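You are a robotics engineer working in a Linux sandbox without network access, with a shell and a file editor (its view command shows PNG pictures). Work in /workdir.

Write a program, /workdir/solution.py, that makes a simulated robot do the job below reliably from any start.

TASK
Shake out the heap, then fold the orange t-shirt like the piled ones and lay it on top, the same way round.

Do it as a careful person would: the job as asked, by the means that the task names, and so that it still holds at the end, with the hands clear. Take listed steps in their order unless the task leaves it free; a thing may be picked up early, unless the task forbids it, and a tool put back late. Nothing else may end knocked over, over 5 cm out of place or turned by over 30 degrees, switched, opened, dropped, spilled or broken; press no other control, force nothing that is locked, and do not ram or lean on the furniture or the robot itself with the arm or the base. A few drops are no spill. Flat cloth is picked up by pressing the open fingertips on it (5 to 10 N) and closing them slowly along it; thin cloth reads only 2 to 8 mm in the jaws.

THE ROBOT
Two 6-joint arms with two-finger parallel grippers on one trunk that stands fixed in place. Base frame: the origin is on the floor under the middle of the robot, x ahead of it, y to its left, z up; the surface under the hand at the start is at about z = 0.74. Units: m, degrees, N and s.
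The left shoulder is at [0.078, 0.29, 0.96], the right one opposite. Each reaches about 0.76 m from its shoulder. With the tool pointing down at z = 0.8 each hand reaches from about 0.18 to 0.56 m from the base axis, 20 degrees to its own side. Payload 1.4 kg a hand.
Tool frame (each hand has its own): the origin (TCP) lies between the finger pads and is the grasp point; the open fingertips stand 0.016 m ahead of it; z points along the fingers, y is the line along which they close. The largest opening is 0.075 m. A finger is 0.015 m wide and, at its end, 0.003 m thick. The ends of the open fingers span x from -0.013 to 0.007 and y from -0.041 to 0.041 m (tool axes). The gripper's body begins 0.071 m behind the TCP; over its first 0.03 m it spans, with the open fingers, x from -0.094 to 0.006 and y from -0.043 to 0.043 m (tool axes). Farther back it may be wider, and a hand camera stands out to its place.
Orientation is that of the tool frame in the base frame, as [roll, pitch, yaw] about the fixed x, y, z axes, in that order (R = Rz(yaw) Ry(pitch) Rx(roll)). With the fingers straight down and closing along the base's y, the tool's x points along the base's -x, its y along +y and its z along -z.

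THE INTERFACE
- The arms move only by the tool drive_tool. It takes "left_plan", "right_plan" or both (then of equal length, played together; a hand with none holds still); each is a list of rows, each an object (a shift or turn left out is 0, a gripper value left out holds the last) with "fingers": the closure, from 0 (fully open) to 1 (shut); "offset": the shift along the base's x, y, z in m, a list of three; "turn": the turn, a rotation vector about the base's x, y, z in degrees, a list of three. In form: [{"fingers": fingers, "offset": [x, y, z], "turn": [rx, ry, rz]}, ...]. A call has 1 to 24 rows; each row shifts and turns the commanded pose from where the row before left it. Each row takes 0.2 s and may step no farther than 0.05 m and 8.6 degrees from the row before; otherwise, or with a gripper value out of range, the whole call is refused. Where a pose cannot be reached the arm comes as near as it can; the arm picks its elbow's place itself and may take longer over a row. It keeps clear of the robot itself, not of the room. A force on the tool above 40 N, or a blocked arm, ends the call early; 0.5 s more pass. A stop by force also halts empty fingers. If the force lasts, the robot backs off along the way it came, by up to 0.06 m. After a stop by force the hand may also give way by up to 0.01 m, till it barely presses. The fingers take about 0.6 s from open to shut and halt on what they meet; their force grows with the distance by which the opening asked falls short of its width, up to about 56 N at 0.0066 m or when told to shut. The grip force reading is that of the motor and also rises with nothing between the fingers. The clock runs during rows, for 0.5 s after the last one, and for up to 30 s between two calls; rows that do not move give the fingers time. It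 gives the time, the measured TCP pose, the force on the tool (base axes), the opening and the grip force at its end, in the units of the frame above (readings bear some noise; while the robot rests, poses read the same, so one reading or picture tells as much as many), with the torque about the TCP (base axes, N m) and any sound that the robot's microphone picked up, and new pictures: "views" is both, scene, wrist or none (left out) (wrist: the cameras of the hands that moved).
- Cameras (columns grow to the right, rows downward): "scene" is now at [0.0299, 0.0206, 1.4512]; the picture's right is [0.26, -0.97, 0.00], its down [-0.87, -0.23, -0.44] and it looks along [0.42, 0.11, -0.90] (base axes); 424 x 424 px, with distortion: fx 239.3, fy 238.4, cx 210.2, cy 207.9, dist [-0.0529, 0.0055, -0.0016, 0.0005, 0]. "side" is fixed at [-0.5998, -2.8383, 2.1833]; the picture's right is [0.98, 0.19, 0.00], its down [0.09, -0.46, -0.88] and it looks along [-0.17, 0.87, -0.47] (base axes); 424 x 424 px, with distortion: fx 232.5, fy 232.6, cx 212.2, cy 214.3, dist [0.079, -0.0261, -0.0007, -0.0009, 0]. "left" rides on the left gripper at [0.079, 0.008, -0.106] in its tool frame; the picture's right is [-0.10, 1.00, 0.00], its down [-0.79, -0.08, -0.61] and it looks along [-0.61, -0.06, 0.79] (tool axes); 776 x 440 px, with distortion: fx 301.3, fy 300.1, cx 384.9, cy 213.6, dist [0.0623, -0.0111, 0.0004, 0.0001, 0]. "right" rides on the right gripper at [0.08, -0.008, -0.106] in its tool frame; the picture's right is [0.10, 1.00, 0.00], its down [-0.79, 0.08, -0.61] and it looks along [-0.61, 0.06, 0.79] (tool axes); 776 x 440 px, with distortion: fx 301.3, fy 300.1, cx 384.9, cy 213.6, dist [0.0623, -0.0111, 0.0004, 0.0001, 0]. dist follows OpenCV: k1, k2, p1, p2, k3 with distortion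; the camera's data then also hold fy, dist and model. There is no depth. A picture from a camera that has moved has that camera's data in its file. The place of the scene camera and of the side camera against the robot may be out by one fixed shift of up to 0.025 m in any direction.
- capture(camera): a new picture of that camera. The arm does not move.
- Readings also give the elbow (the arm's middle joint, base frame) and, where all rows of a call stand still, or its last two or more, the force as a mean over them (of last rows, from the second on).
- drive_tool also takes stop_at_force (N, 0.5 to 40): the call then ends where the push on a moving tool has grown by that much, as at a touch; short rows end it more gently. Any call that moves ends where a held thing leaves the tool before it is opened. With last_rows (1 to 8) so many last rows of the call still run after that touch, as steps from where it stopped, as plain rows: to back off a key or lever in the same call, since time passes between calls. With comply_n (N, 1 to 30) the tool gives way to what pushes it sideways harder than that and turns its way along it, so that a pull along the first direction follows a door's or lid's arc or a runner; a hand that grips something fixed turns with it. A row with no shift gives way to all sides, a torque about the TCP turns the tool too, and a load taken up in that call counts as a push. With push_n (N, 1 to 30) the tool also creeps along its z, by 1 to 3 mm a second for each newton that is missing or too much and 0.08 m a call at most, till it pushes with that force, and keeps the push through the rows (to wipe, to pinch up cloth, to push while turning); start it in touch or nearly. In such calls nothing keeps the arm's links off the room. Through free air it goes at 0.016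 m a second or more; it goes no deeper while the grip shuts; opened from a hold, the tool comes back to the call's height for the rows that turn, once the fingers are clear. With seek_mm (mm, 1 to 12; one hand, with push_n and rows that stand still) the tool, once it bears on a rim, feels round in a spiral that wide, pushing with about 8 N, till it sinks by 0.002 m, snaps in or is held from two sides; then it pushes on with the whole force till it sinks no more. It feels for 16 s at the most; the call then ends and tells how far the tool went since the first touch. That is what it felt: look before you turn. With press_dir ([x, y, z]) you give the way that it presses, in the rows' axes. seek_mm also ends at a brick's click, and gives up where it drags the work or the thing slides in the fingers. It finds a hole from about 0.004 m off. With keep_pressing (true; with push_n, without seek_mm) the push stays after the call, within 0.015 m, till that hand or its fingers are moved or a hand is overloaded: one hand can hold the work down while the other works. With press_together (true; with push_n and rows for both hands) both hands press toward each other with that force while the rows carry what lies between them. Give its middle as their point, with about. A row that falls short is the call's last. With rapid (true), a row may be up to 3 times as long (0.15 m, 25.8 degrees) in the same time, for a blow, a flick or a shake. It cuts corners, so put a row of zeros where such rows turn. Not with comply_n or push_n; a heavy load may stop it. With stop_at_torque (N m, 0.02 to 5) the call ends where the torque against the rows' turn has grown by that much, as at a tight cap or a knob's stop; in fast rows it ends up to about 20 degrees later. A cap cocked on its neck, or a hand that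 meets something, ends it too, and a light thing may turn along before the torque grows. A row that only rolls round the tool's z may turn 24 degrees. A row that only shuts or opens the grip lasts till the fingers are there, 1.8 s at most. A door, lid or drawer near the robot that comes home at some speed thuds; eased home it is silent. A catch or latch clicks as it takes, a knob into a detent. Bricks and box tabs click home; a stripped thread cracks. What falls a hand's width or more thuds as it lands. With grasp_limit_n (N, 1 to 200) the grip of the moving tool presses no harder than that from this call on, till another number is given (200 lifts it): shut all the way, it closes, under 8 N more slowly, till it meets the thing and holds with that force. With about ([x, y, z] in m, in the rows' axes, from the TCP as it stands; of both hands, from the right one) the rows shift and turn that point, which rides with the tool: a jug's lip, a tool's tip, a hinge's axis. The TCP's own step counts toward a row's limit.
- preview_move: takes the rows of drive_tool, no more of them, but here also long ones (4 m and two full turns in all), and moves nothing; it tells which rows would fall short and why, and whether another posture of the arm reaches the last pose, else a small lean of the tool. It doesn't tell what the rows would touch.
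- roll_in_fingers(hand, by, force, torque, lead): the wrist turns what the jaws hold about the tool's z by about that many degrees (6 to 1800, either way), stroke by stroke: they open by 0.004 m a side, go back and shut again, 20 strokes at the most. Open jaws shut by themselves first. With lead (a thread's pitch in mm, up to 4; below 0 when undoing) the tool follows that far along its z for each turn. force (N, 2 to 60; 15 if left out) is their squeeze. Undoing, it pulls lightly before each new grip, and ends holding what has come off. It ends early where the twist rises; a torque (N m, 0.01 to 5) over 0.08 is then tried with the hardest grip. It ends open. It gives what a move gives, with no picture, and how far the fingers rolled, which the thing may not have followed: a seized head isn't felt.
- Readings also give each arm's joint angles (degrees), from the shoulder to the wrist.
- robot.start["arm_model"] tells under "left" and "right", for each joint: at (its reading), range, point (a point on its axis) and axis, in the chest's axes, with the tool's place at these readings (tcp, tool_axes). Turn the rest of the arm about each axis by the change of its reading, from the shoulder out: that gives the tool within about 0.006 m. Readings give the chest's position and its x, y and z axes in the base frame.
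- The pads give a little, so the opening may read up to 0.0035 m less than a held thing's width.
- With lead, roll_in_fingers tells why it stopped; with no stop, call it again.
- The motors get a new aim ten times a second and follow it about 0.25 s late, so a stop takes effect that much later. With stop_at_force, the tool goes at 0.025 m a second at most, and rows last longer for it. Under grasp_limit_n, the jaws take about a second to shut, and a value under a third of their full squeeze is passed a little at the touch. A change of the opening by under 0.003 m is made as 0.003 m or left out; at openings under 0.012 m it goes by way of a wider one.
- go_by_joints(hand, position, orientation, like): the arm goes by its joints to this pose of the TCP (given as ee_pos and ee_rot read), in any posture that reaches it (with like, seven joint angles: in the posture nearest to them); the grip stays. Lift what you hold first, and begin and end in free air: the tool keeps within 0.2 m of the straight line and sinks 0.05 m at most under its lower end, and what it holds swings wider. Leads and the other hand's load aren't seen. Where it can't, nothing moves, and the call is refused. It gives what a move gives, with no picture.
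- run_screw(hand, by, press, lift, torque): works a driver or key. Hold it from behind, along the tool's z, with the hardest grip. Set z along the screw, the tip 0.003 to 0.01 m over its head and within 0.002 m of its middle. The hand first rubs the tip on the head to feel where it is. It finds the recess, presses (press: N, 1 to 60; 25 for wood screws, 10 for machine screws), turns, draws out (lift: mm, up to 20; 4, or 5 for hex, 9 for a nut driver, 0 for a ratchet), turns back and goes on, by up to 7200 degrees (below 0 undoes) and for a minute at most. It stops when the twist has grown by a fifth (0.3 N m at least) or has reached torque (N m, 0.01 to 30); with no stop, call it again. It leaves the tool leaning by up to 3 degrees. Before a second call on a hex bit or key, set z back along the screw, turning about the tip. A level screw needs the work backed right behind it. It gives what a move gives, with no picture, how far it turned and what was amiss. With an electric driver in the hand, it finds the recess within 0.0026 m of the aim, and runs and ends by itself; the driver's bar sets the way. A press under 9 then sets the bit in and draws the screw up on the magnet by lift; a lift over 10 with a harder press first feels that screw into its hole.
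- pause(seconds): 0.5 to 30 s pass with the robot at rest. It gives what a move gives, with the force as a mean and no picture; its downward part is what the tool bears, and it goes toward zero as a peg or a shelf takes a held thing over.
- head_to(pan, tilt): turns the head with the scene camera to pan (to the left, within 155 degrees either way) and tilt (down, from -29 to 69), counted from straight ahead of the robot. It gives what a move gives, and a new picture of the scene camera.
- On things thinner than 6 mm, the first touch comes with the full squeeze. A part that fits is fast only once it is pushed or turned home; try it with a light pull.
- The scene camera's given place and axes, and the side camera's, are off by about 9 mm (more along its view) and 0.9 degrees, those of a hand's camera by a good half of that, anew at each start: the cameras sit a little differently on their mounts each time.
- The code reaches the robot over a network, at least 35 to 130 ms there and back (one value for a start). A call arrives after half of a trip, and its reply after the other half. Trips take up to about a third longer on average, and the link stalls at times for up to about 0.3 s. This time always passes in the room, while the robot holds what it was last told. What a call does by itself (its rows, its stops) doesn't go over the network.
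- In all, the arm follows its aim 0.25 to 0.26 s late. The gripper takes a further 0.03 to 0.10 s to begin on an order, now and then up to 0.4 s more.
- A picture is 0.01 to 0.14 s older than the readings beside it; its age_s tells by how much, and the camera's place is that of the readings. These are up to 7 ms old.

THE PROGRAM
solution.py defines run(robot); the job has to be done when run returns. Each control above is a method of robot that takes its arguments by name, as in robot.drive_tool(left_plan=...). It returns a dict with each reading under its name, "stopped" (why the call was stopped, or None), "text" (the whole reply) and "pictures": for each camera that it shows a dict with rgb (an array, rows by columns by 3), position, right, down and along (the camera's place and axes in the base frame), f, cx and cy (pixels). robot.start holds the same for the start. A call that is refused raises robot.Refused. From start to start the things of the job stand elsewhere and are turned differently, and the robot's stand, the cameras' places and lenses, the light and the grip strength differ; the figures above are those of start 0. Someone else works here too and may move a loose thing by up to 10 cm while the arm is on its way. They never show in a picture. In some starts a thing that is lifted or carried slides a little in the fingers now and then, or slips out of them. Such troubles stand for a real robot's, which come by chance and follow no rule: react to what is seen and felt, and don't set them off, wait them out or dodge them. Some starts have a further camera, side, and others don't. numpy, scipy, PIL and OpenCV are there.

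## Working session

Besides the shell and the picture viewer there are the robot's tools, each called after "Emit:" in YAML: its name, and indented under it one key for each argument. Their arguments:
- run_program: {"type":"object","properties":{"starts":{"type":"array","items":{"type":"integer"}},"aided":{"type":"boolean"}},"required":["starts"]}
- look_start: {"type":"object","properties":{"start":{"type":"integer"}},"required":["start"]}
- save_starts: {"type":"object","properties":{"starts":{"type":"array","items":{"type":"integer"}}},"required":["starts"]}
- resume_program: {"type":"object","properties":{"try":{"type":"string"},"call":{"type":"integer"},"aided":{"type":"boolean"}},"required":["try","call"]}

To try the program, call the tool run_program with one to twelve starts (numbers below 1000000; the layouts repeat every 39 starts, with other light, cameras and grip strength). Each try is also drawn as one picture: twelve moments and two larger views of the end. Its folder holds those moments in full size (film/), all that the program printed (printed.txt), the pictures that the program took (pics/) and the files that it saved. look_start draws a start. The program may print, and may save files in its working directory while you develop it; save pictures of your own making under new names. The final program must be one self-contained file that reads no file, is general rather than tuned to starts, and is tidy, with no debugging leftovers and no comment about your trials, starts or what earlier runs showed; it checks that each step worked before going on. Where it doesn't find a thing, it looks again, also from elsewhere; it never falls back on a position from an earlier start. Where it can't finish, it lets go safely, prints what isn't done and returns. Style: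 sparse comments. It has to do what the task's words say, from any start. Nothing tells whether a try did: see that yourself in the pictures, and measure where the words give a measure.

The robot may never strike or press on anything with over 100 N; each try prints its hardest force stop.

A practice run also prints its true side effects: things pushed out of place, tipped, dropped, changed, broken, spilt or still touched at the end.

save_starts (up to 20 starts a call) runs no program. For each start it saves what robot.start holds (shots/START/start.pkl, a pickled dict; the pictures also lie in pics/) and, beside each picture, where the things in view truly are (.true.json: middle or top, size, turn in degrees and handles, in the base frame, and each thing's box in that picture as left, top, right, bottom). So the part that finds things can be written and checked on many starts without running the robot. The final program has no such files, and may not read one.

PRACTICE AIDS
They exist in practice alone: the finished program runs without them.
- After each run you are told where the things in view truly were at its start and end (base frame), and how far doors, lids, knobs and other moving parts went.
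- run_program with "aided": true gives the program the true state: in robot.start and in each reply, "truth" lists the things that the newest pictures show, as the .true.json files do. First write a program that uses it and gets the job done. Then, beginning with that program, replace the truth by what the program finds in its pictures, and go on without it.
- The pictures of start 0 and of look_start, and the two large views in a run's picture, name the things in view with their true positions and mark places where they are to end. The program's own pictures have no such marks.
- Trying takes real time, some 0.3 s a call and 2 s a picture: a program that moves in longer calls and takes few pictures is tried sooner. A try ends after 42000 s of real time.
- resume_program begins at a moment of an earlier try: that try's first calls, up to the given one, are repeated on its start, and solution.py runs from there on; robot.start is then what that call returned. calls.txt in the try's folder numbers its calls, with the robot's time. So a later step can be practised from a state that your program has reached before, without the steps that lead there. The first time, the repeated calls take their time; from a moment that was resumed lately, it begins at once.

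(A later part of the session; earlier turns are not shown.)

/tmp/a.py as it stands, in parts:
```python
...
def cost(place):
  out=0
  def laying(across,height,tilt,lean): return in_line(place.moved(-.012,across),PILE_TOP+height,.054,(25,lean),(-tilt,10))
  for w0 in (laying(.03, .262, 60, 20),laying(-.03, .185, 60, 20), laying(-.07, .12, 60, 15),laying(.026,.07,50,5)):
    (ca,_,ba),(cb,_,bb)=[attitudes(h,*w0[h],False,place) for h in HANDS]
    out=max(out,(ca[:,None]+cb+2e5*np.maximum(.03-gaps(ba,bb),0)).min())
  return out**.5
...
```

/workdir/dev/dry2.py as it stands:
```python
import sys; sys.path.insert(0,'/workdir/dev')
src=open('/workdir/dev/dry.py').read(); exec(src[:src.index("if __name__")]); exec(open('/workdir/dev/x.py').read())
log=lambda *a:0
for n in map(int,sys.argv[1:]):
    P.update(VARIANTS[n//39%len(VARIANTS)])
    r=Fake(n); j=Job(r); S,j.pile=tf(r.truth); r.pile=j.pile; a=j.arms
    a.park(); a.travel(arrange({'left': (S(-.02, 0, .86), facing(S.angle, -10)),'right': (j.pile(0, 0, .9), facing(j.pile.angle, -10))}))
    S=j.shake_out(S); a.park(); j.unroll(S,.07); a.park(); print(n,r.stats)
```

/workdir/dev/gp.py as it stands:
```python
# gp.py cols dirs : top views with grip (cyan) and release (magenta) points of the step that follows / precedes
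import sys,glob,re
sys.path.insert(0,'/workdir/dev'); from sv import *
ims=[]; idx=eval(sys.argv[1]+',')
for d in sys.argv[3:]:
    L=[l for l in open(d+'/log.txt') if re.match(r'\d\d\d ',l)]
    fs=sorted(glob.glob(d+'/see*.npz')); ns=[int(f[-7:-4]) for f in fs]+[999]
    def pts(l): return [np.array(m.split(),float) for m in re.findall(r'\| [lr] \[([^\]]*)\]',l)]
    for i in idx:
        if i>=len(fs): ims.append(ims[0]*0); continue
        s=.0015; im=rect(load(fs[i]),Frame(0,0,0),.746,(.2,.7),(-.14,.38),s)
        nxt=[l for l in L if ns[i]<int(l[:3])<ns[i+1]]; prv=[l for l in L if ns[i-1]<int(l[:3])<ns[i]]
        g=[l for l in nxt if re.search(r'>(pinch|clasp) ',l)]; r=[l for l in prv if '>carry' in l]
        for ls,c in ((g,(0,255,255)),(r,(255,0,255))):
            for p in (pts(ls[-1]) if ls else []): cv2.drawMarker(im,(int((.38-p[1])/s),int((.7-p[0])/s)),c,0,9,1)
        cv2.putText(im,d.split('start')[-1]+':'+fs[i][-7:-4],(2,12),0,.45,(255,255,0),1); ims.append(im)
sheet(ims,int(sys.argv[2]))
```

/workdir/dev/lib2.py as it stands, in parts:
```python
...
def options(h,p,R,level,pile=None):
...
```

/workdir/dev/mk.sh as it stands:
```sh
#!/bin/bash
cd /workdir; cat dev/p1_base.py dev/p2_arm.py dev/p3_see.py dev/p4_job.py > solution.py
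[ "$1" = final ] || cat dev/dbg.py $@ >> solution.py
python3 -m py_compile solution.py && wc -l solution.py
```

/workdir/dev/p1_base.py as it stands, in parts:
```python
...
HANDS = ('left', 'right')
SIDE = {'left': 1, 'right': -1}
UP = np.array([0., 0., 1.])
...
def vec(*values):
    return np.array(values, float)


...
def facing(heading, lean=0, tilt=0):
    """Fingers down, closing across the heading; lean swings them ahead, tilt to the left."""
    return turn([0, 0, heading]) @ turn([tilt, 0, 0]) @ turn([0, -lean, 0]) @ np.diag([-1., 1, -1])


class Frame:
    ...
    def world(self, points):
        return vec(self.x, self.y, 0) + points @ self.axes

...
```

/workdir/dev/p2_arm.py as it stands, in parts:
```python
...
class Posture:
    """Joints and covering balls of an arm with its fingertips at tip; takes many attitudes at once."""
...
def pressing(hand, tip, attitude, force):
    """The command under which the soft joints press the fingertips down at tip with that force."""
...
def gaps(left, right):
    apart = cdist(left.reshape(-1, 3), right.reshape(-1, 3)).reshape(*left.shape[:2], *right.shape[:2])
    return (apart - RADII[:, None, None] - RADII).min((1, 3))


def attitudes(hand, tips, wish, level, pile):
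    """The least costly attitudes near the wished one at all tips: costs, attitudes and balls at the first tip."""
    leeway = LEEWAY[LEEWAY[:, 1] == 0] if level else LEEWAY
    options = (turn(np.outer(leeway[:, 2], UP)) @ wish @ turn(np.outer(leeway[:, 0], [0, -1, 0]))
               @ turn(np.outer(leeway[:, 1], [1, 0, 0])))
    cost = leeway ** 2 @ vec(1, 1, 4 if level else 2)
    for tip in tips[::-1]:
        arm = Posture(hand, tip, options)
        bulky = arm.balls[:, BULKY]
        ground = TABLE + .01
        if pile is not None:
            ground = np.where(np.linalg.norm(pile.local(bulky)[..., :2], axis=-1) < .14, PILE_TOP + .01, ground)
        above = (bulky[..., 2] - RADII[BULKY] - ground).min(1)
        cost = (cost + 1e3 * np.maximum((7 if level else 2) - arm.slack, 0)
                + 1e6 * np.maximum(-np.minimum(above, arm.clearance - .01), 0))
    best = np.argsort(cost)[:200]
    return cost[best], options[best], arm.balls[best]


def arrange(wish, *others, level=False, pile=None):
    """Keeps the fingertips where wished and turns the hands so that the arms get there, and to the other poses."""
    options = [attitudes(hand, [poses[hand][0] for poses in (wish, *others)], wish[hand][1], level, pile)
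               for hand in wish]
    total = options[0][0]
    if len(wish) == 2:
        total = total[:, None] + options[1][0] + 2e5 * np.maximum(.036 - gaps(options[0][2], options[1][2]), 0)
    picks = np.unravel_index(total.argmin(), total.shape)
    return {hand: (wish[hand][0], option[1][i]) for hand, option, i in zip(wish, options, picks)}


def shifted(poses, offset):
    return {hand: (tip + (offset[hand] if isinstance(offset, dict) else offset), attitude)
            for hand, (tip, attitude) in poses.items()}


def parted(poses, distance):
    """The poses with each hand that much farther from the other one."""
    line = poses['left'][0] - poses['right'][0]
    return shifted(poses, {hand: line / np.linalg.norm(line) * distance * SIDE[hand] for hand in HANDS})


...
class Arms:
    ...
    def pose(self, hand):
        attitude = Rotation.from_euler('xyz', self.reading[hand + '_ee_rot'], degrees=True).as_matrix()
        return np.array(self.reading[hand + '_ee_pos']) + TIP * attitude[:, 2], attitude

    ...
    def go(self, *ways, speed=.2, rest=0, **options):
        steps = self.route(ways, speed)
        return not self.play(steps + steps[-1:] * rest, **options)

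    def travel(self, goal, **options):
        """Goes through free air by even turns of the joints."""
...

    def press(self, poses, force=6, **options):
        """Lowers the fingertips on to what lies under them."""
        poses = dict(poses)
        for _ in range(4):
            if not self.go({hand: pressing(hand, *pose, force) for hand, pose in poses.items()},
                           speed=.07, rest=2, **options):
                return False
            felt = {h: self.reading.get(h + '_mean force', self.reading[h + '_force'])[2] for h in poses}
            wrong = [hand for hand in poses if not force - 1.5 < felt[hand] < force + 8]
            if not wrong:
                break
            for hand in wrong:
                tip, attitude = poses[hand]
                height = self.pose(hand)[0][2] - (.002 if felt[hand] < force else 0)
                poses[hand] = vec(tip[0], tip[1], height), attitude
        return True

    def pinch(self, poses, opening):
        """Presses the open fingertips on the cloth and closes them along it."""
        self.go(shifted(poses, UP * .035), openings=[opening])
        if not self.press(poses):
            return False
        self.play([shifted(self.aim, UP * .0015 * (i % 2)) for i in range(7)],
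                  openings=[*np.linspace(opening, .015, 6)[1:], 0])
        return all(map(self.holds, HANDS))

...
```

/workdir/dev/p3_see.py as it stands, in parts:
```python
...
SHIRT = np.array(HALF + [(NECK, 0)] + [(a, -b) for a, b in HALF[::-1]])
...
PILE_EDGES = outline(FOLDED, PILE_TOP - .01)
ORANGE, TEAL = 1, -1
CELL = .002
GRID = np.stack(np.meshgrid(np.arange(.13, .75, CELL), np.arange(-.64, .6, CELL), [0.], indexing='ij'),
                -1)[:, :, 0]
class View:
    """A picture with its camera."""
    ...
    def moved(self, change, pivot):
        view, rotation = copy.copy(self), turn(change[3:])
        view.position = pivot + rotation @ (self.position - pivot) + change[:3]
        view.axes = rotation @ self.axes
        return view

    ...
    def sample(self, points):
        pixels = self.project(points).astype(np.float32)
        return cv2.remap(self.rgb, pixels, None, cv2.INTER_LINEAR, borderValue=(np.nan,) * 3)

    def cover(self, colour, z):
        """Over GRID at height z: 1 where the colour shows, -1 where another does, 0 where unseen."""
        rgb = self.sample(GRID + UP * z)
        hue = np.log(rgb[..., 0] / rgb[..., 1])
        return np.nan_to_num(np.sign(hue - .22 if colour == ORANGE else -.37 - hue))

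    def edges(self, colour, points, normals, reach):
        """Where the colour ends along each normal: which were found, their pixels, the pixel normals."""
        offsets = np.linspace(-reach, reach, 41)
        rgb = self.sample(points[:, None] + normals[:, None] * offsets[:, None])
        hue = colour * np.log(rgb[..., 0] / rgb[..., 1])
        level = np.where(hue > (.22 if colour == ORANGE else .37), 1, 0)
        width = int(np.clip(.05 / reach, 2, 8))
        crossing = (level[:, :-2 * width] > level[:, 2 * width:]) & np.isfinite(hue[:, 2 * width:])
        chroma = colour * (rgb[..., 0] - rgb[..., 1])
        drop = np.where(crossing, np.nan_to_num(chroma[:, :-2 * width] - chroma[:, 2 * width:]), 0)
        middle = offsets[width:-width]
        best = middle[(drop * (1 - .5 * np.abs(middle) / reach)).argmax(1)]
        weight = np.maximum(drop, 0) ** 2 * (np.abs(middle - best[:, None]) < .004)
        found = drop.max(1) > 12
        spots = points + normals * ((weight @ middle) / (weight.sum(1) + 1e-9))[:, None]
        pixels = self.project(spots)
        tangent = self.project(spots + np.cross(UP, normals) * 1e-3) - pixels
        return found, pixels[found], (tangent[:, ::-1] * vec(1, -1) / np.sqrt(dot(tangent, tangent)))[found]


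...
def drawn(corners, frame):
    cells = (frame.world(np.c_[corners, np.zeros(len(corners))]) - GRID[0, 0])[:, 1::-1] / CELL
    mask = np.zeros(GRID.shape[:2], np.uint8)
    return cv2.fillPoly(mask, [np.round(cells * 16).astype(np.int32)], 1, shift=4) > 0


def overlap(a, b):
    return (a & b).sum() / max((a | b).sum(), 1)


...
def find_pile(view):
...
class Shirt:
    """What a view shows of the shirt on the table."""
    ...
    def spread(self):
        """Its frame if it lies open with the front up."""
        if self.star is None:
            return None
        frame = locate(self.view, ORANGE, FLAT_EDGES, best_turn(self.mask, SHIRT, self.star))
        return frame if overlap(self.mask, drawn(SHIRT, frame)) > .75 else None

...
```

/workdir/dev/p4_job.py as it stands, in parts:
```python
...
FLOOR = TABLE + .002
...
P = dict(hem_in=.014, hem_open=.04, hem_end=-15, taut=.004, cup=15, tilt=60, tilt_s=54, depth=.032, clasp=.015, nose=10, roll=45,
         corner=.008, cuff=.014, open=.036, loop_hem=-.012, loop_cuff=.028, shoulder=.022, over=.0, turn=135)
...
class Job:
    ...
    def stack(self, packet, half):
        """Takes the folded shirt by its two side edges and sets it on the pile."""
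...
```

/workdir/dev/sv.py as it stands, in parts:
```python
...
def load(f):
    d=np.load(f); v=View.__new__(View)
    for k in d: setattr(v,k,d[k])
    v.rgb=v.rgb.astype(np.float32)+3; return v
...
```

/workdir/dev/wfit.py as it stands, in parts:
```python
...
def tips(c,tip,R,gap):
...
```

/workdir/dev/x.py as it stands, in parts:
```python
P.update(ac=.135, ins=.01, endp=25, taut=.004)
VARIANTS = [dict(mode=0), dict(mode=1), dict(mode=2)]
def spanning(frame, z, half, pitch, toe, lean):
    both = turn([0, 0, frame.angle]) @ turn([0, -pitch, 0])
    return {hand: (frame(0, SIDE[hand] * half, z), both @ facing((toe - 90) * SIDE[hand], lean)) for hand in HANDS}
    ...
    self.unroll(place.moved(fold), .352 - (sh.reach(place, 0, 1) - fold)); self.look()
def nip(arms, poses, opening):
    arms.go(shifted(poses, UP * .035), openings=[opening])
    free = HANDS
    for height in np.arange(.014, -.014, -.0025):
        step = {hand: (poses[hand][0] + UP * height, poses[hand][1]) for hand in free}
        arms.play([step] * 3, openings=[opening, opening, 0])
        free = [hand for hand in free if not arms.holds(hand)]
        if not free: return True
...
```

Emit:
run_program:
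  starts: [1,10,3,40,49,42,79,88,81]
  aided: true

```text
start 1: the program ran to its end; ended at 67 s after 31 calls; force stops 0; side effects: none; picture: runs/030_start1/film.png
truly, at the start (base frame, m): orange baby t-shirt middle [0.498, 0.038, 0.742], its own corners (two of the hem, then the upper outer ends) [[0.31, 0.165, 0.742], [0.321, -0.104, 0.744], [0.594, -0.167, 0.743], [0.576, 0.251, 0.743]], the middle of its top edge [0.658, 0.045, 0.742], 100% lying open; folded teal t-shirt middle [0.431, -0.394, 0.794], turned -63.0 degrees; folded blue t-shirt middle [0.433, -0.39, 0.774], turned -63.0 degrees; folded cream t-shirt middle [0.432, -0.393, 0.754], turned -64.0 degrees; clothes tray middle [0.432, -0.393, 0.746], turned -63.0 degrees
truly, at the end (base frame, m): orange baby t-shirt middle [0.399, 0.088, 0.743], its own corners (two of the hem, then the upper outer ends) [[0.577, 0.223, 0.742], [0.58, -0.041, 0.744], [0.313, -0.112, 0.748], [0.304, 0.286, 0.745]], the middle of its top edge [0.244, 0.086, 0.742], 100% lying open; folded teal t-shirt middle [0.431, -0.394, 0.794], turned -63.0 degrees; folded blue t-shirt middle [0.433, -0.39, 0.774], turned -63.0 degrees; folded cream t-shirt middle [0.432, -0.393, 0.754], turned -64.0 degrees; clothes tray middle [0.432, -0.393, 0.746], turned -63.0 degrees

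start 10: the program ran to its end; ended at 69 s after 31 calls; force stops 0; side effects: none; picture: runs/030_start10/film.png
truly, at the start (base frame, m): orange baby t-shirt middle [0.402, 0.195, 0.742], its own corners (two of the hem, then the upper outer ends) [[0.199, 0.295, 0.742], [0.248, 0.03, 0.744], [0.526, 0.005, 0.743], [0.451, 0.416, 0.743]], the middle of its top edge [0.561, 0.224, 0.742], 100% lying open; folded teal t-shirt middle [0.368, -0.249, 0.794], turned -89.0 degrees; folded blue t-shirt middle [0.373, -0.247, 0.774], turned -89.0 degrees; folded cream t-shirt middle [0.369, -0.251, 0.754], turned -90.0 degrees; clothes tray middle [0.369, -0.248, 0.746], turned -89.0 degrees
truly, at the end (base frame, m): orange baby t-shirt middle [0.378, 0.059, 0.747], its own corners (two of the hem, then the upper outer ends) [[0.552, 0.098, 0.75], [0.482, -0.089, 0.75], [0.35, -0.097, 0.765], [0.356, 0.26, 0.752]], the middle of its top edge [0.246, 0.083, 0.746], 79% lying open; folded teal t-shirt middle [0.368, -0.249, 0.794], turned -89.0 degrees; folded blue t-shirt middle [0.373, -0.247, 0.774], turned -89.0 degrees; folded cream t-shirt middle [0.369, -0.251, 0.754], turned -90.0 degrees
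!! 27 unroll ["right hand out of reach, approached as far as the arm can: row 5 (row 5: the arm would meet the robot's body; short by 0.014 m and 8.0 degrees)"]

start 3: the program ran to its end; ended at 71 s after 31 calls; force stops 0; side effects: none; picture: runs/030_start3/film.png
truly, at the start (base frame, m): orange baby t-shirt middle [0.411, 0.136, 0.742], its own corners (two of the hem, then the upper outer ends) [[0.251, 0.295, 0.742], [0.212, 0.029, 0.744], [0.468, -0.084, 0.743], [0.528, 0.33, 0.743]], the middle of its top edge [0.571, 0.112, 0.742], 100% lying open; folded teal t-shirt middle [0.327, -0.293, 0.794], turned -93.0 degrees; folded blue t-shirt middle [0.33, -0.294, 0.774], turned -92.0 degrees; folded cream t-shirt middle [0.327, -0.298, 0.754], turned -93.0 degrees; clothes tray middle [0.328, -0.293, 0.746], turned -93.0 degrees
truly, at the end (base frame, m): orange baby t-shirt middle [0.382, 0.112, 0.747], its own corners (two of the hem, then the upper outer ends) [[0.478, 0.232, 0.75], [0.565, 0.111, 0.751], [0.382, -0.099, 0.747], [0.32, 0.264, 0.755]], the middle of its top edge [0.289, 0.062, 0.761], 75% lying open; folded teal t-shirt middle [0.327, -0.293, 0.794], turned -93.0 degrees; folded blue t-shirt middle [0.33, -0.294, 0.774], turned -92.0 degrees; folded cream t-shirt middle [0.327, -0.298, 0.754], turned -93.0 degrees; clothes tray middle [0.328, -0.293, 0.746], turned -93.0 degrees
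 box (0.393 0.119 39.5) 0.291 x 0.251

start 40: the program ran to its end; ended at 97 s after 36 calls; force stops 0; side effects: none; picture: runs/030_start40/film.png
truly, at the start (base frame, m): orange baby t-shirt middle [0.498, 0.038, 0.742], its own corners (two of the hem, then the upper outer ends) [[0.31, 0.165, 0.742], [0.321, -0.104, 0.744], [0.594, -0.167, 0.743], [0.576, 0.251, 0.743]], the middle of its top edge [0.658, 0.045, 0.742], 100% lying open; folded teal t-shirt middle [0.431, -0.394, 0.794], turned -63.0 degrees; folded blue t-shirt middle [0.433, -0.39, 0.774], turned -63.0 degrees; folded cream t-shirt middle [0.432, -0.393, 0.754], turned -64.0 degrees; clothes tray middle [0.432, -0.393, 0.746], turned -63.0 degrees
truly, at the end (base frame, m): orange baby t-shirt middle [0.339, 0.082, 0.751], its own corners (two of the hem, then the upper outer ends) [[0.466, 0.136, 0.753], [0.442, 0.011, 0.748], [0.303, -0.105, 0.753], [0.32, 0.271, 0.755]], the middle of its top edge [0.298, 0.088, 0.762], 57% lying open; folded teal t-shirt middle [0.431, -0.394, 0.794], turned -63.0 degrees; folded blue t-shirt middle [0.433, -0.39, 0.774], turned -63.0 degrees; folded cream t-shirt middle [0.432, -0.393, 0.754], turned -64.0 degrees; clothes tray middle [0.432, -0.393, 0.746], turned -63.0 degrees
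 box (0.337 0.077 56.4) 0.260 x 0.223

start 49: the program ran to its end; ended at 76 s after 33 calls; force stops 0; side effects: none; picture: runs/030_start49/film.png
truly, at the start (base frame, m): orange baby t-shirt middle [0.402, 0.195, 0.742], its own corners (two of the hem, then the upper outer ends) [[0.199, 0.295, 0.742], [0.248, 0.03, 0.744], [0.526, 0.005, 0.743], [0.451, 0.416, 0.743]], the middle of its top edge [0.561, 0.224, 0.742], 100% lying open; folded teal t-shirt middle [0.368, -0.249, 0.794], turned -89.0 degrees; folded blue t-shirt middle [0.373, -0.247, 0.774], turned -89.0 degrees; folded cream t-shirt middle [0.369, -0.251, 0.754], turned -90.0 degrees; clothes tray middle [0.369, -0.248, 0.746], turned -89.0 degrees
truly, at the end (base frame, m): orange baby t-shirt middle [0.335, 0.084, 0.75], its own corners (two of the hem, then the upper outer ends) [[0.424, 0.242, 0.742], [0.471, -0.013, 0.752], [0.352, -0.102, 0.741], [0.319, 0.27, 0.741]], the middle of its top edge [0.271, 0.081, 0.742], 56% lying open; folded teal t-shirt middle [0.368, -0.249, 0.794], turned -89.0 degrees; folded blue t-shirt middle [0.373, -0.247, 0.774], turned -89.0 degrees; folded cream t-shirt middle [0.369, -0.251, 0.754], turned -90.0 degrees; clothes tray middle [0.369, -0.248, 0.746], turned -89.0 degrees
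 box (0.348 0.074 79.1) 0.329 x 0.188

start 42: the program crashed; ended at 5 s after 2 calls; force stops 0; side effects: none; picture: runs/030_start42/film.png
truly, at the start (base frame, m): orange baby t-shirt middle [0.411, 0.136, 0.742], its own corners (two of the hem, then the upper outer ends) [[0.251, 0.295, 0.742], [0.212, 0.029, 0.744], [0.468, -0.084, 0.743], [0.528, 0.33, 0.743]], the middle of its top edge [0.571, 0.112, 0.742], 100% lying open; folded teal t-shirt middle [0.327, -0.293, 0.794], turned -93.0 degrees; folded blue t-shirt middle [0.33, -0.294, 0.774], turned -92.0 degrees; folded cream t-shirt middle [0.327, -0.298, 0.754], turned -93.0 degrees; clothes tray middle [0.328, -0.293, 0.746], turned -93.0 degrees
truly, at the end (base frame, m): orange baby t-shirt middle [0.411, 0.136, 0.742], its own corners (two of the hem, then the upper outer ends) [[0.251, 0.295, 0.742], [0.212, 0.029, 0.744], [0.468, -0.084, 0.743], [0.528, 0.33, 0.743]], the middle of its top edge [0.571, 0.112, 0.742], 100% lying open; folded teal t-shirt middle [0.327, -0.293, 0.794], turned -93.0 degrees; folded blue t-shirt middle [0.33, -0.294, 0.774], turned -92.0 degrees; folded cream t-shirt middle [0.327, -0.298, 0.754], turned -93.0 degrees; clothes tray middle [0.328, -0.293, 0.746], turned -93.0 degrees
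 box (0.479 0.061 41.6) 0.215 x 0.093
Traceback (most recent call last):
  File "solution.py", line 847, in run
    try: run0(spy)
         ~~~~^^^^^
  File "solution.py", line 779, in run
    Job(robot).do()
    ~~~~~~~~~~~~~^^
  File "solution.py", line 877, in do
    self.look(); self.calibrate(); place = self.shake_out(self.shirt.spread()); self.look()
                 ~~~~~~~~~~~~~~^^
  File "solution.py", line 648, in calibrate
    arms.travel(arrange({'left': (shirt(-.02, 0, .79), facing(shirt.angle, -10)),
                                  ~~~~~^^^^^^^^^^^^^^
TypeError: 'NoneType' object is not callable

start 79: the program ran to its end; ended at 62 s after 28 calls; force stops 0; side effects: none; picture: runs/030_start79/film.png
truly, at the start (base frame, m): orange baby t-shirt middle [0.498, 0.038, 0.742], its own corners (two of the hem, then the upper outer ends) [[0.31, 0.165, 0.742], [0.321, -0.104, 0.744], [0.594, -0.167, 0.743], [0.576, 0.251, 0.743]], the middle of its top edge [0.658, 0.045, 0.742], 100% lying open; folded teal t-shirt middle [0.431, -0.394, 0.794], turned -63.0 degrees; folded blue t-shirt middle [0.433, -0.39, 0.774], turned -63.0 degrees; folded cream t-shirt middle [0.432, -0.393, 0.754], turned -64.0 degrees; clothes tray middle [0.432, -0.393, 0.746], turned -63.0 degrees
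truly, at the end (base frame, m): orange baby t-shirt middle [0.454, 0.1, 0.744], its own corners (two of the hem, then the upper outer ends) [[0.629, 0.238, 0.742], [0.635, -0.018, 0.746], [0.37, -0.103, 0.747], [0.405, 0.278, 0.758]], the middle of its top edge [0.306, 0.091, 0.754], 94% lying open; folded teal t-shirt middle [0.431, -0.394, 0.794], turned -63.0 degrees; folded blue t-shirt middle [0.433, -0.39, 0.774], turned -63.0 degrees; folded cream t-shirt middle [0.432, -0.393, 0.754], turned -64.0 degrees; clothes tray middle [0.432, -0.393, 0.746], turned -63.0 degrees

start 88: the program ran to its end; ended at 63 s after 28 calls; force stops 0; side effects: none; picture: runs/030_start88/film.png
truly, at the start (base frame, m): orange baby t-shirt middle [0.402, 0.195, 0.742], its own corners (two of the hem, then the upper outer ends) [[0.199, 0.295, 0.742], [0.248, 0.03, 0.744], [0.526, 0.005, 0.743], [0.451, 0.416, 0.743]], the middle of its top edge [0.561, 0.223, 0.742], 100% lying open; folded teal t-shirt middle [0.368, -0.249, 0.794], turned -89.0 degrees; folded blue t-shirt middle [0.373, -0.247, 0.774], turned -89.0 degrees; folded cream t-shirt middle [0.369, -0.251, 0.754], turned -90.0 degrees; clothes tray middle [0.369, -0.249, 0.746], turned -89.0 degrees
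truly, at the end (base frame, m): orange baby t-shirt middle [0.431, 0.076, 0.744], its own corners (two of the hem, then the upper outer ends) [[0.6, 0.217, 0.75], [0.612, -0.04, 0.75], [0.348, -0.124, 0.743], [0.391, 0.246, 0.756]], the middle of its top edge [0.29, 0.064, 0.761], 90% lying open; folded teal t-shirt middle [0.368, -0.249, 0.794], turned -89.0 degrees; folded blue t-shirt middle [0.373, -0.247, 0.774], turned -89.0 degrees; folded cream t-shirt middle [0.369, -0.251, 0.754], turned -90.0 degrees; clothes tray middle [0.369, -0.249, 0.746], turned -89.0 degrees

start 81: the program ran to its end; ended at 63 s after 28 calls; force stops 0; side effects: none; picture: runs/030_start81/film.png
truly, at the start (base frame, m): orange baby t-shirt middle [0.412, 0.135, 0.742], its own corners (two of the hem, then the upper outer ends) [[0.251, 0.295, 0.742], [0.212, 0.029, 0.744], [0.468, -0.084, 0.743], [0.528, 0.33, 0.743]], the middle of its top edge [0.571, 0.112, 0.742], 100% lying open; folded teal t-shirt middle [0.327, -0.293, 0.794], turned -93.0 degrees; folded blue t-shirt middle [0.33, -0.294, 0.774], turned -92.0 degrees; folded cream t-shirt middle [0.327, -0.298, 0.754], turned -93.0 degrees; clothes tray middle [0.328, -0.293, 0.746], turned -93.0 degrees
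truly, at the end (base frame, m): orange baby t-shirt middle [0.438, 0.104, 0.743], its own corners (two of the hem, then the upper outer ends) [[0.596, 0.257, 0.745], [0.629, 0.002, 0.752], [0.374, -0.105, 0.748], [0.332, 0.289, 0.748]], the middle of its top edge [0.281, 0.087, 0.754], 98% lying open; folded teal t-shirt middle [0.327, -0.293, 0.794], turned -93.0 degrees; folded blue t-shirt middle [0.33, -0.294, 0.774], turned -92.0 degrees; folded cream t-shirt middle [0.327, -0.298, 0.754], turned -93.0 degrees; clothes tray middle [0.328, -0.293, 0.746], turned -93.0 degrees
```

```bash
cd /workdir; cat > dev/sc.py <<'E'
import cv2,sys
a=cv2.imread('/workdir/m.png'); f=float(sys.argv[1]); cv2.imwrite('/workdir/m.png',cv2.resize(a,None,fx=f,fy=f,interpolation=cv2.INTER_AREA))
E
python3 dev/gp.py 2,3 6 runs/030_start{1,10,3,79,88,81,40,49}; python3 dev/sc.py .7; for n in 1 10 3 40 49; do echo == $n; grep -E "nip" runs/030_start$n/log.txt | tail -n +2 | sed -E 's/.*t=[0-9]+\/[0-9]+//; s/\[[-0-9. ]+ (0\.[0-9]+) *\] e\[[^]]*\] F\[[^]]*\]/\1/g' | tr '\n' ';'; echo; done; for n in 79 88 81; do grep unroll runs/030_start$n/log.txt | sed -n 3,5p | cut -c30-; done
```

```text
== 1
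 | l 0.759 g0.0000 | r 0.761 g0.0000; | l 0.755 g0.0000 | r 0.759 g0.0000; | l 0.754 g0.0000 | r 0.755 g0.0000; | l 0.751 g0.0000 | r 0.752 g0.0000; | l 0.75 g0.0000 | r 0.752 g0.0000; | l 0.748 g0.0000 | r 0.749 g0.0000; | l 0.745 g0.0023 | r 0.748 g0.0019;
== 10
 | l 0.76 g0.0000 | r 0.76 g0.0000; | l 0.757 g0.0000 | r 0.759 g0.0000; | l 0.755 g0.0000 | r 0.757 g0.0000; | l 0.751 g0.0000 | r 0.753 g0.0000; | l 0.75 g0.0016 | r 0.752 g0.0000; | r 0.749 g0.0000; | r 0.749 g0.0018;
== 3
 | l 0.759 g0.0000 | r 0.761 g0.0012; | l 0.758 g0.0000; | l 0.756 g0.0000; | l 0.752 g0.0000; | l 0.751 g0.0000; | l 0.749 g0.0000; | l 0.748 g0.0016;
== 40
 | l 0.76 g0.0000 | r 0.763 g0.0000; | l 0.758 g0.0000 | r 0.758 g0.0000; | l 0.755 g0.0000 | r 0.757 g0.0000; | l 0.753 g0.0000 | r 0.753 g0.0000; | l 0.751 g0.0000 | r 0.752 g0.0000; | l 0.749 g0.0000 | r 0.748 g0.0000; | l 0.748 g0.0015 | r 0.748 g0.0000; | r 0.744 g0.0000; | r 0.744 g0.0000; | r 0.743 g0.0000; | r 0.743 g0.0019;
== 49
 | l 0.762 g0.0000 | r 0.761 g0.0000; | l 0.758 g0.0000 | r 0.759 g0.0000; | l 0.756 g0.0000 | r 0.757 g0.0000; | l 0.753 g0.0000 | r 0.754 g0.0000; | l 0.75 g0.0000 | r 0.752 g0.0000; | l 0.747 g0.0000 | r 0.749 g0.0000; | l 0.745 g0.0000 | r 0.749 g0.0023; | l 0.743 g0.0000; | l 0.743 g0.0020;
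    t=47/218 | l [0.612 0.104 0.757] e[11 -7 30] F[-9  1  7] g0.0294 | r [0.449 0.095 0.752] e[ 1  5 17] F[1 1 3] g0.0294
    t=49/241 | r [0.417 0.096 0.752] e[10  3  4] F[ 7  2 -1] g0.0297
    t=50/255 | r [0.414 0.092 0.752] e[0 1 4] F[-6 -3  2] g0.0016
    t=46/217 | l [0.598 0.095 0.752] e[ 9 -4 25] F[-6  1  5] g0.0298 | r [0.447 0.085 0.757] e[ 2  7 21] F[-3 -2  5] g0.0303
    t=49/241 | r [0.416 0.085 0.758] e[12  4  5] F[7 3 0] g0.0304
    t=50/256 | r [0.412 0.08  0.757] e[0 2 6] F[-4 -3  1] g0.0015
    t=46/200 | l [0.596 0.123 0.747] e[ 9 -5 19] F[-5  1  5] g0.0302 | r [0.437 0.113 0.756] e[ 4  7 21] F[-7 -4  5] g0.0296
    t=49/223 | r [0.404 0.114 0.757] e[12  5  5] F[5 2 0] g0.0296
    t=50/237 | r [0.402 0.108 0.757] e[2 1 6] F[-1  0 -1] g0.0017
```

View /workdir/m.png

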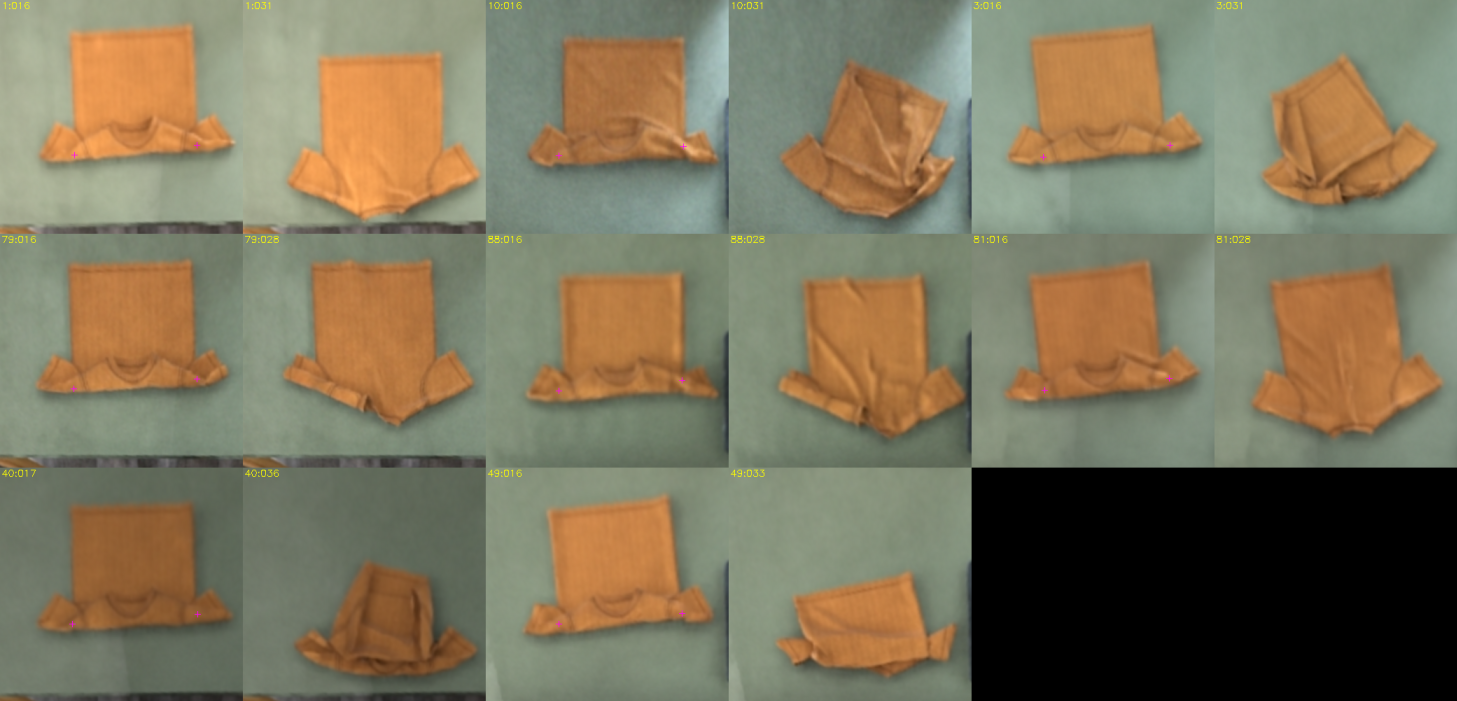

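Emit:
save_starts:
  starts: [39,40,41,42,43,44,45,46,47,48,49,50,51,52,53,54,55,56,57,58]

```text
shots/39: start.pkl, pics/000_scene.true.json, pics/000_right.true.json, pics/000_left.true.json, pics/000_side.true.json
shots/40: start.pkl, pics/000_scene.true.json, pics/000_right.true.json, pics/000_left.true.json, pics/000_side.true.json
shots/41: start.pkl, pics/000_scene.true.json, pics/000_right.true.json, pics/000_left.true.json, pics/000_side.true.json
shots/42: start.pkl, pics/000_scene.true.json, pics/000_right.true.json, pics/000_left.true.json, pics/000_side.true.json
shots/43: start.pkl, pics/000_scene.true.json, pics/000_right.true.json, pics/000_left.true.json, pics/000_side.true.json
shots/44: start.pkl, pics/000_scene.true.json, pics/000_right.true.json, pics/000_left.true.json, pics/000_side.true.json
shots/45: start.pkl, pics/000_scene.true.json, pics/000_right.true.json, pics/000_left.true.json, pics/000_side.true.json
shots/46: start.pkl, pics/000_scene.true.json, pics/000_right.true.json, pics/000_left.true.json, pics/000_side.true.json
shots/47: start.pkl, pics/000_scene.true.json, pics/000_right.true.json, pics/000_left.true.json, pics/000_side.true.json
shots/48: start.pkl, pics/000_scene.true.json, pics/000_right.true.json, pics/000_left.true.json, pics/000_side.true.json
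shots/49: start.pkl, pics/000_scene.true.json, pics/000_right.true.json, pics/000_left.true.json, pics/000_side.true.json
shots/50: start.pkl, pics/000_scene.true.json, pics/000_right.true.json, pics/000_left.true.json, pics/000_side.true.json
shots/51: start.pkl, pics/000_scene.true.json, pics/000_right.true.json, pics/000_left.true.json, pics/000_side.true.json
shots/52: start.pkl, pics/000_scene.true.json, pics/000_right.true.json, pics/000_left.true.json, pics/000_side.true.json
shots/53: start.pkl, pics/000_scene.true.json, pics/000_right.true.json, pics/000_left.true.json, pics/000_side.true.json
shots/54: start.pkl, pics/000_scene.true.json, pics/000_right.true.json, pics/000_left.true.json, pics/000_side.true.json
shots/55: start.pkl, pics/000_scene.true.json, pics/000_right.true.json, pics/000_left.true.json, pics/000_side.true.json
shots/56: start.pkl, pics/000_scene.true.json, pics/000_right.true.json, pics/000_left.true.json, pics/000_side.true.json
shots/57: start.pkl, pics/000_scene.true.json, pics/000_right.true.json, pics/000_left.true.json, pics/000_side.true.json
shots/58: start.pkl, pics/000_scene.true.json, pics/000_right.true.json, pics/000_left.true.json, pics/000_side.true.json
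```

Emit:
save_starts:
  starts: [78,79,80,81,82,83,84,85,86,87,88,89,90,91,92,93,94,95,96,97]

```text
shots/78: start.pkl, pics/000_scene.true.json, pics/000_right.true.json, pics/000_left.true.json, pics/000_side.true.json
shots/79: start.pkl, pics/000_scene.true.json, pics/000_right.true.json, pics/000_left.true.json, pics/000_side.true.json
shots/80: start.pkl, pics/000_scene.true.json, pics/000_right.true.json, pics/000_left.true.json, pics/000_side.true.json
shots/81: start.pkl, pics/000_scene.true.json, pics/000_right.true.json, pics/000_left.true.json, pics/000_side.true.json
shots/82: start.pkl, pics/000_scene.true.json, pics/000_right.true.json, pics/000_left.true.json, pics/000_side.true.json
shots/83: start.pkl, pics/000_scene.true.json, pics/000_right.true.json, pics/000_left.true.json, pics/000_side.true.json
shots/84: start.pkl, pics/000_scene.true.json, pics/000_right.true.json, pics/000_left.true.json, pics/000_side.true.json
shots/85: start.pkl, pics/000_scene.true.json, pics/000_right.true.json, pics/000_left.true.json, pics/000_side.true.json
shots/86: start.pkl, pics/000_scene.true.json, pics/000_right.true.json, pics/000_left.true.json, pics/000_side.true.json
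shots/87: start.pkl, pics/000_scene.true.json, pics/000_right.true.json, pics/000_left.true.json, pics/000_side.true.json
shots/88: start.pkl, pics/000_scene.true.json, pics/000_right.true.json, pics/000_left.true.json, pics/000_side.true.json
shots/89: start.pkl, pics/000_scene.true.json, pics/000_right.true.json, pics/000_left.true.json, pics/000_side.true.json
shots/90: start.pkl, pics/000_scene.true.json, pics/000_right.true.json, pics/000_left.true.json, pics/000_side.true.json
shots/91: start.pkl, pics/000_scene.true.json, pics/000_right.true.json, pics/000_left.true.json, pics/000_side.true.json
shots/92: start.pkl, pics/000_scene.true.json, pics/000_right.true.json, pics/000_left.true.json, pics/000_side.true.json
shots/93: start.pkl, pics/000_scene.true.json, pics/000_right.true.json, pics/000_left.true.json, pics/000_side.true.json
shots/94: start.pkl, pics/000_scene.true.json, pics/000_right.true.json, pics/000_left.true.json, pics/000_side.true.json
shots/95: start.pkl, pics/000_scene.true.json, pics/000_right.true.json, pics/000_left.true.json, pics/000_side.true.json
shots/96: start.pkl, pics/000_scene.true.json, pics/000_right.true.json, pics/000_left.true.json, pics/000_side.true.json
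shots/97: start.pkl, pics/000_scene.true.json, pics/000_right.true.json, pics/000_left.true.json, pics/000_side.true.json
```

Emit:
save_starts:
  starts: [117,118,119,120,121,122,123,124,125,126,127,128,129,130,131,132,133,134,135,136]

```text
shots/117: start.pkl, pics/000_scene.true.json, pics/000_right.true.json, pics/000_left.true.json, pics/000_side.true.json
shots/118: start.pkl, pics/000_scene.true.json, pics/000_right.true.json, pics/000_left.true.json, pics/000_side.true.json
shots/119: start.pkl, pics/000_scene.true.json, pics/000_right.true.json, pics/000_left.true.json, pics/000_side.true.json
shots/120: start.pkl, pics/000_scene.true.json, pics/000_right.true.json, pics/000_left.true.json, pics/000_side.true.json
shots/121: start.pkl, pics/000_scene.true.json, pics/000_right.true.json, pics/000_left.true.json, pics/000_side.true.json
shots/122: start.pkl, pics/000_scene.true.json, pics/000_right.true.json, pics/000_left.true.json, pics/000_side.true.json
shots/123: start.pkl, pics/000_scene.true.json, pics/000_right.true.json, pics/000_left.true.json, pics/000_side.true.json
shots/124: start.pkl, pics/000_scene.true.json, pics/000_right.true.json, pics/000_left.true.json, pics/000_side.true.json
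shots/125: start.pkl, pics/000_scene.true.json, pics/000_right.true.json, pics/000_left.true.json, pics/000_side.true.json
shots/126: start.pkl, pics/000_scene.true.json, pics/000_right.true.json, pics/000_left.true.json, pics/000_side.true.json
shots/127: start.pkl, pics/000_scene.true.json, pics/000_right.true.json, pics/000_left.true.json, pics/000_side.true.json
shots/128: start.pkl, pics/000_scene.true.json, pics/000_right.true.json, pics/000_left.true.json, pics/000_side.true.json
shots/129: start.pkl, pics/000_scene.true.json, pics/000_right.true.json, pics/000_left.true.json, pics/000_side.true.json
shots/130: start.pkl, pics/000_scene.true.json, pics/000_right.true.json, pics/000_left.true.json, pics/000_side.true.json
shots/131: start.pkl, pics/000_scene.true.json, pics/000_right.true.json, pics/000_left.true.json, pics/000_side.true.json
shots/132: start.pkl, pics/000_scene.true.json, pics/000_right.true.json, pics/000_left.true.json, pics/000_side.true.json
shots/133: start.pkl, pics/000_scene.true.json, pics/000_right.true.json, pics/000_left.true.json, pics/000_side.true.json
shots/134: start.pkl, pics/000_scene.true.json, pics/000_right.true.json, pics/000_left.true.json, pics/000_side.true.json
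shots/135: start.pkl, pics/000_scene.true.json, pics/000_right.true.json, pics/000_left.true.json, pics/000_side.true.json
shots/136: start.pkl, pics/000_scene.true.json, pics/000_right.true.json, pics/000_left.true.json, pics/000_side.true.json
```

```bash
cd /workdir; cat > dev/col.py <<'E'
import sys,os,pickle,json,numpy as np
sys.path.insert(0,'/workdir/dev'); from dry import *
rows=[]
for n in sorted(map(int,os.listdir('shots'))):
    st=pickle.load(open(f'shots/{n}/start.pkl','rb')); T=json.load(open(f'shots/{n}/pics/000_scene.true.json'))['things']
    try: S,p=tf(T)
    except Exception as e: print(n,'?'); continue
    v=View(st['pictures']['scene'])
    def px(f,a,b,z):
        A,B=np.meshgrid(a,b); c=v.sample(f.world(np.stack([A,B,A*0+z],-1))).reshape(-1,3); return c[np.isfinite(c).all(1)]
    o=px(S,np.linspace(-.17,-.07,9),np.linspace(-.09,.09,9),.745); t=px(p,np.linspace(-.04,.03,7),np.linspace(-.04,.04,7),.8)
    tb=px(S,np.linspace(.2,.24,5),np.linspace(-.2,.2,15),.74)
    def q(c,f): c=c[f(c)]; return np.percentile(c,50,0) if len(c)>5 else np.full(3,np.nan)
    o=q(o,lambda c:c[:,0]>1.25*c[:,2]); t=q(t,lambda c:c[:,1]>1.15*c[:,0]); tb=q(tb,lambda c:c[:,1]>0)
    rows.append((n,*o,*t,*tb,[x['lies_open'] for x in T if 'orange' in x['name']][0]))
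R=np.array(rows); np.set_printoptions(precision=2,suppress=True,linewidth=200)
def show(name,x): i=np.argsort(np.nan_to_num(x,nan=np.nanmedian(x))); print(name,'low',x[i[:5]],R[i[:5],0].astype(int),'med %.2f'%np.nanmedian(x),'high',x[i[-5:]],R[i[-5:],0].astype(int))
L=np.log
show('o R/G',L(R[:,1]/R[:,2])); show('o R/B',L(R[:,1]/R[:,3])); show('o R',R[:,1]); show('t G/R',L(R[:,5]/R[:,4])); show('t G',R[:,5]); show('t B/R',L(R[:,6]/R[:,4]))
show('tb R/G',L(R[:,7]/R[:,8])); show('tb R/B',L(R[:,7]/R[:,9])); show('tb G',R[:,8]); show('open',R[:,10])
print(R[R[:,0]==42])
E
python3 dev/col.py
```

```text
o R/G low [0.25 0.36 0.36 0.36 0.37] [ 42  56  12 128  51] med 0.42 high [0.46 0.47 0.47 0.47 0.47] [ 52  92   9 117  84]
o R/B low [0.78 0.91 0.91 0.92 0.93] [ 42 128 120 125  56] med 1.04 high [1.13 1.14 1.15 1.15 1.16] [ 84 126  48 134   9]
o R low [131.61 142.06 143.89 144.71 144.72] [ 40  53 128  54  52] med 171.37 high [205.64 210.63 217.58 230.44 257.36] [  1  90 129  56  42]
t G/R low [0.44 0.48 0.49 0.49 0.49] [42 84 97  1 90] med 0.55 high [0.6  0.61 0.61 0.62 0.62] [128 120   3  12  51]
t G low [ 94.79 105.78 106.31 106.62 108.08] [ 40   5 126  89  12] med 138.10 high [180.   188.72 190.91 198.45 257.59] [ 93  10 135  86  42]
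t B/R low [0.38 0.4  0.42 0.42 0.43] [48 84 90 82 97] med 0.53 high [0.63 0.64 0.64 0.65 0.65] [ 51 128  15  10 120]
tb R/G low [-0.17 -0.16 -0.15 -0.14 -0.14] [128  12 120 123  16] med -0.09 high [-0.03 -0.02  0.01  0.01  0.04] [  0  79 122 130  90]
tb R/B low [-0.11 -0.06 -0.06 -0.05 -0.04] [136 128 120  15   0] med 0.07 high [0.14 0.15 0.16 0.16 0.16] [ 85 134  84   9  48]
tb G low [68.33 75.87 83.18 93.04 97.55] [130 122 136  90  79] med 127.82 high [154.67 159.67 163.45 172.91 228.89] [ 55 135 129  56  42]
open low [1. 1. 1. 1. 1.] [0 1 2 3 4] med 1.00 high [1. 1. 1. 1. 1.] [132 133 134 135 136]
[[ 42.   257.36 200.67 117.59 165.68 257.59 257.57 206.45 228.89 207.28   1.  ]]
```

```bash
cd /workdir; python3 - <<'E'
s=open('dev/p3_see.py').read()
s=s.replace("ORANGE, TEAL = 1, -1\n","# A colour is its strong channel, its weak one and the least log ratio of the two.\nORANGE, TEAL = (0, 2, .48), (1, 0, .37)\n")
s=s.replace('''    def cover(self, colour, z):''','''    def tint(self, colour, points):
        """By how much the colour passes its test at the points, allowing for glare, and its chroma."""
        rgb = self.sample(points)
        strong, weak = rgb[..., colour[0]], rgb[..., colour[1]]
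        return np.log(strong / weak) + np.clip(strong / 130 - 1.83, 0, 1) - colour[2], strong - weak

    def cover(self, colour, z):''')
s=s.replace('''        rgb = self.sample(GRID + UP * z)
        hue = np.log(rgb[..., 0] / rgb[..., 1])
        return np.nan_to_num(np.sign(hue - .22 if colour == ORANGE else -.37 - hue))
''','''        return np.nan_to_num(np.sign(self.tint(colour, GRID + UP * z)[0]))
''')
s=s.replace('''        rgb = self.sample(points[:, None] + normals[:, None] * offsets[:, None])
        hue = colour * np.log(rgb[..., 0] / rgb[..., 1])
        level = np.where(hue > (.22 if colour == ORANGE else .37), 1, 0)
        width = int(np.clip(.05 / reach, 2, 8))
        crossing = (level[:, :-2 * width] > level[:, 2 * width:]) & np.isfinite(hue[:, 2 * width:])
        chroma = colour * (rgb[..., 0] - rgb[..., 1])
''','''        level, chroma = self.tint(colour, points[:, None] + normals[:, None] * offsets[:, None])
        width = int(np.clip(.05 / reach, 2, 8))
        crossing = (level[:, :-2 * width] > 0) & (level[:, 2 * width:] < 0)
''')
open('dev/p3_see.py','w').write(s)
s=open('dev/p2_arm.py').read()
old=s[s.index("    def press(self"):s.index("    def pinch(self")]
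new='''    def press(self, poses, force=6, **options):
        """Lowers the fingertips on to what lies under them; the force may be given for each hand."""
        poses = dict(poses)
        force = force if isinstance(force, dict) else dict.fromkeys(poses, force)
        for _ in range(4):
            if not self.go({hand: pressing(hand, *pose, force[hand]) for hand, pose in poses.items()},
                           speed=.07, rest=2, **options):
                return False
            excess = {hand: self.reading.get(hand + '_mean force', self.reading[hand + '_force'])[2] - force[hand]
                      for hand in poses}
            wrong = [hand for hand in poses if not -1.5 < excess[hand] < 8]
            if not wrong:
                break
            for hand in wrong:
                tip, attitude = poses[hand]
                poses[hand] = vec(*tip[:2], self.pose(hand)[0][2] - (.002 if excess[hand] < 0 else 0)), attitude
        return True

'''
open('dev/p2_arm.py','w').write(s.replace(old,new))
s=open('dev/x.py').read()
a=s.index("def nip(")
s=s[:a]+'''def stroke(self, fold, flap, hand, across, opening=0.):
    arms = self.arms; other = HANDS[hand == 'left']
    pin = fold(.19, -across * .3, FLOOR + .001)
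    start = flap + (.008 if P['mode'] != 1 else -.03)
    def at(a, c, z):
        if opening: return {other: (fold(.24, 0, FLOOR), facing(fold.angle - 50, 40)), hand: (fold(a, c, z), facing(fold.angle, -5))}
        return {other: (pin, facing(fold.angle - 50 * SIDE[other], 35)), hand: spanning(fold.moved(a), z, abs(c), P['pitch'], 0, 18)[hand]}
    end = at(-flap - .005, across * 1.15, FLOOR)
    poses = arrange(at(start, across, FLOOR + .002), end, pile=self.pile)
    arms.travel(arrange(shifted(parted(poses, .02), UP * .1)), openings=[opening])
    arms.go(shifted(poses, UP * .03)); arms.press(poses, {other: 7, hand: 2.5})
    z = arms.pose(hand)[0][2] - .007
    attitude = poses[hand][1]
    arms.go({hand: (vec(*poses[hand][0][:2], z), attitude)}, {hand: (vec(*(end[hand][0][:2] + poses[hand][0][:2]) / 2, z), attitude)}, speed=.08, views='wrist')
    arms.go({hand: (vec(*end[hand][0][:2], z - .002), attitude)}, speed=.08, views='wrist')
    arms.go(arrange(shifted({other: poses[other], hand: (end[hand][0], attitude)}, UP * .05)))
    arms.go(arrange(shifted(parted(arms.aim, .02), UP * .06)))
def unroll(self, fold, flap):
    log('flap', flap)
    if P['mode'] == 2: stroke(self, fold, flap, 'right', 0, .075)
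    else:
        stroke(self, fold, flap, 'right', -.06); stroke(self, fold, flap, 'left', .06)
Job.unroll = unroll
Job.do = do
def closeup(spy): pass
'''
s=s.replace("VARIANTS = [dict(mode=0), dict(mode=1), dict(mode=2)]","VARIANTS = [dict(mode=0, pitch=-30), dict(mode=1, pitch=0), dict(mode=2)]")
open('dev/x.py','w').write(s)
E
dev/mk.sh dev/x.py; python3 dev/dry2.py 1 10 40 49 79 88; python3 - <<'E'
import sys,glob; sys.path.insert(0,'/workdir/dev'); from sv import *
for f in [sorted(glob.glob(f'/workdir/runs/030_start{n}/see*'))[0] for n in (42,1,10,40,88)]:
    v=load(f); sh=Shirt(v); sp=sh.spread(); p=find_pile(v); print(sh.area, overlap(sh.mask,drawn(SHIRT,sp)), p.x,p.y,p.angle)
E
```

```text
909 solution.py
1 {}
10 {}
40 {'unroll:54>stroke': {'gap': -15}}
49 {'unroll:54>stroke': {'gap': -15}}
79 {}
88 {}
0.096316 0.9206871484868194 0.3110333395017222 -0.2972961447204995 -1.5699960387504746
0.106016 0.9739806262671773 0.44877742496557815 -0.4255634041212614 28.22270920346955
0.09458799999999999 0.8969978311327576 0.3756224698715095 -0.2417314270269368 1.0872230201647142
0.10128 0.9651091769735838 0.4328162771783807 -0.39614990341747974 -151.62843572569182
0.105268 0.973510182610656 0.3452475331262275 -0.25925467247260076 1.7970056936198375
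```

```bash
cd /workdir; python3 - <<'E'
s=open('dev/p2_arm.py').read()
s=s.replace("costs, attitudes and balls at the first tip.","costs, attitudes and balls at each tip.")
s=s.replace("""    for tip in tips[::-1]:
        arm = Posture(hand, tip, options)
""","""    arms = [Posture(hand, tip, options) for tip in tips]
    for arm in arms:
""")
s=s.replace("return cost[best], options[best], arm.balls[best]","return cost[best], options[best], [arm.balls[best] for arm in arms]")
s=s.replace("""        total = total[:, None] + options[1][0] + 2e5 * np.maximum(.036 - gaps(options[0][2], options[1][2]), 0)
""","""        apart = np.min(list(map(gaps, options[0][2], options[1][2])), 0)
        total = total[:, None] + options[1][0] + 2e5 * np.maximum(.036 - apart, 0)
""")
open('dev/p2_arm.py','w').write(s)
E
sed -i 's/pin = fold(.19, -across \* .3/pin = fold(.2, -across * .5/' dev/x.py; dev/mk.sh dev/x.py; python3 dev/dry2.py 1 40 49 79
```

```text
910 solution.py
1 {}
40 {'unroll:54>stroke': {'gap': -8}}
49 {'unroll:54>stroke': {'gap': -8}}
79 {}
```

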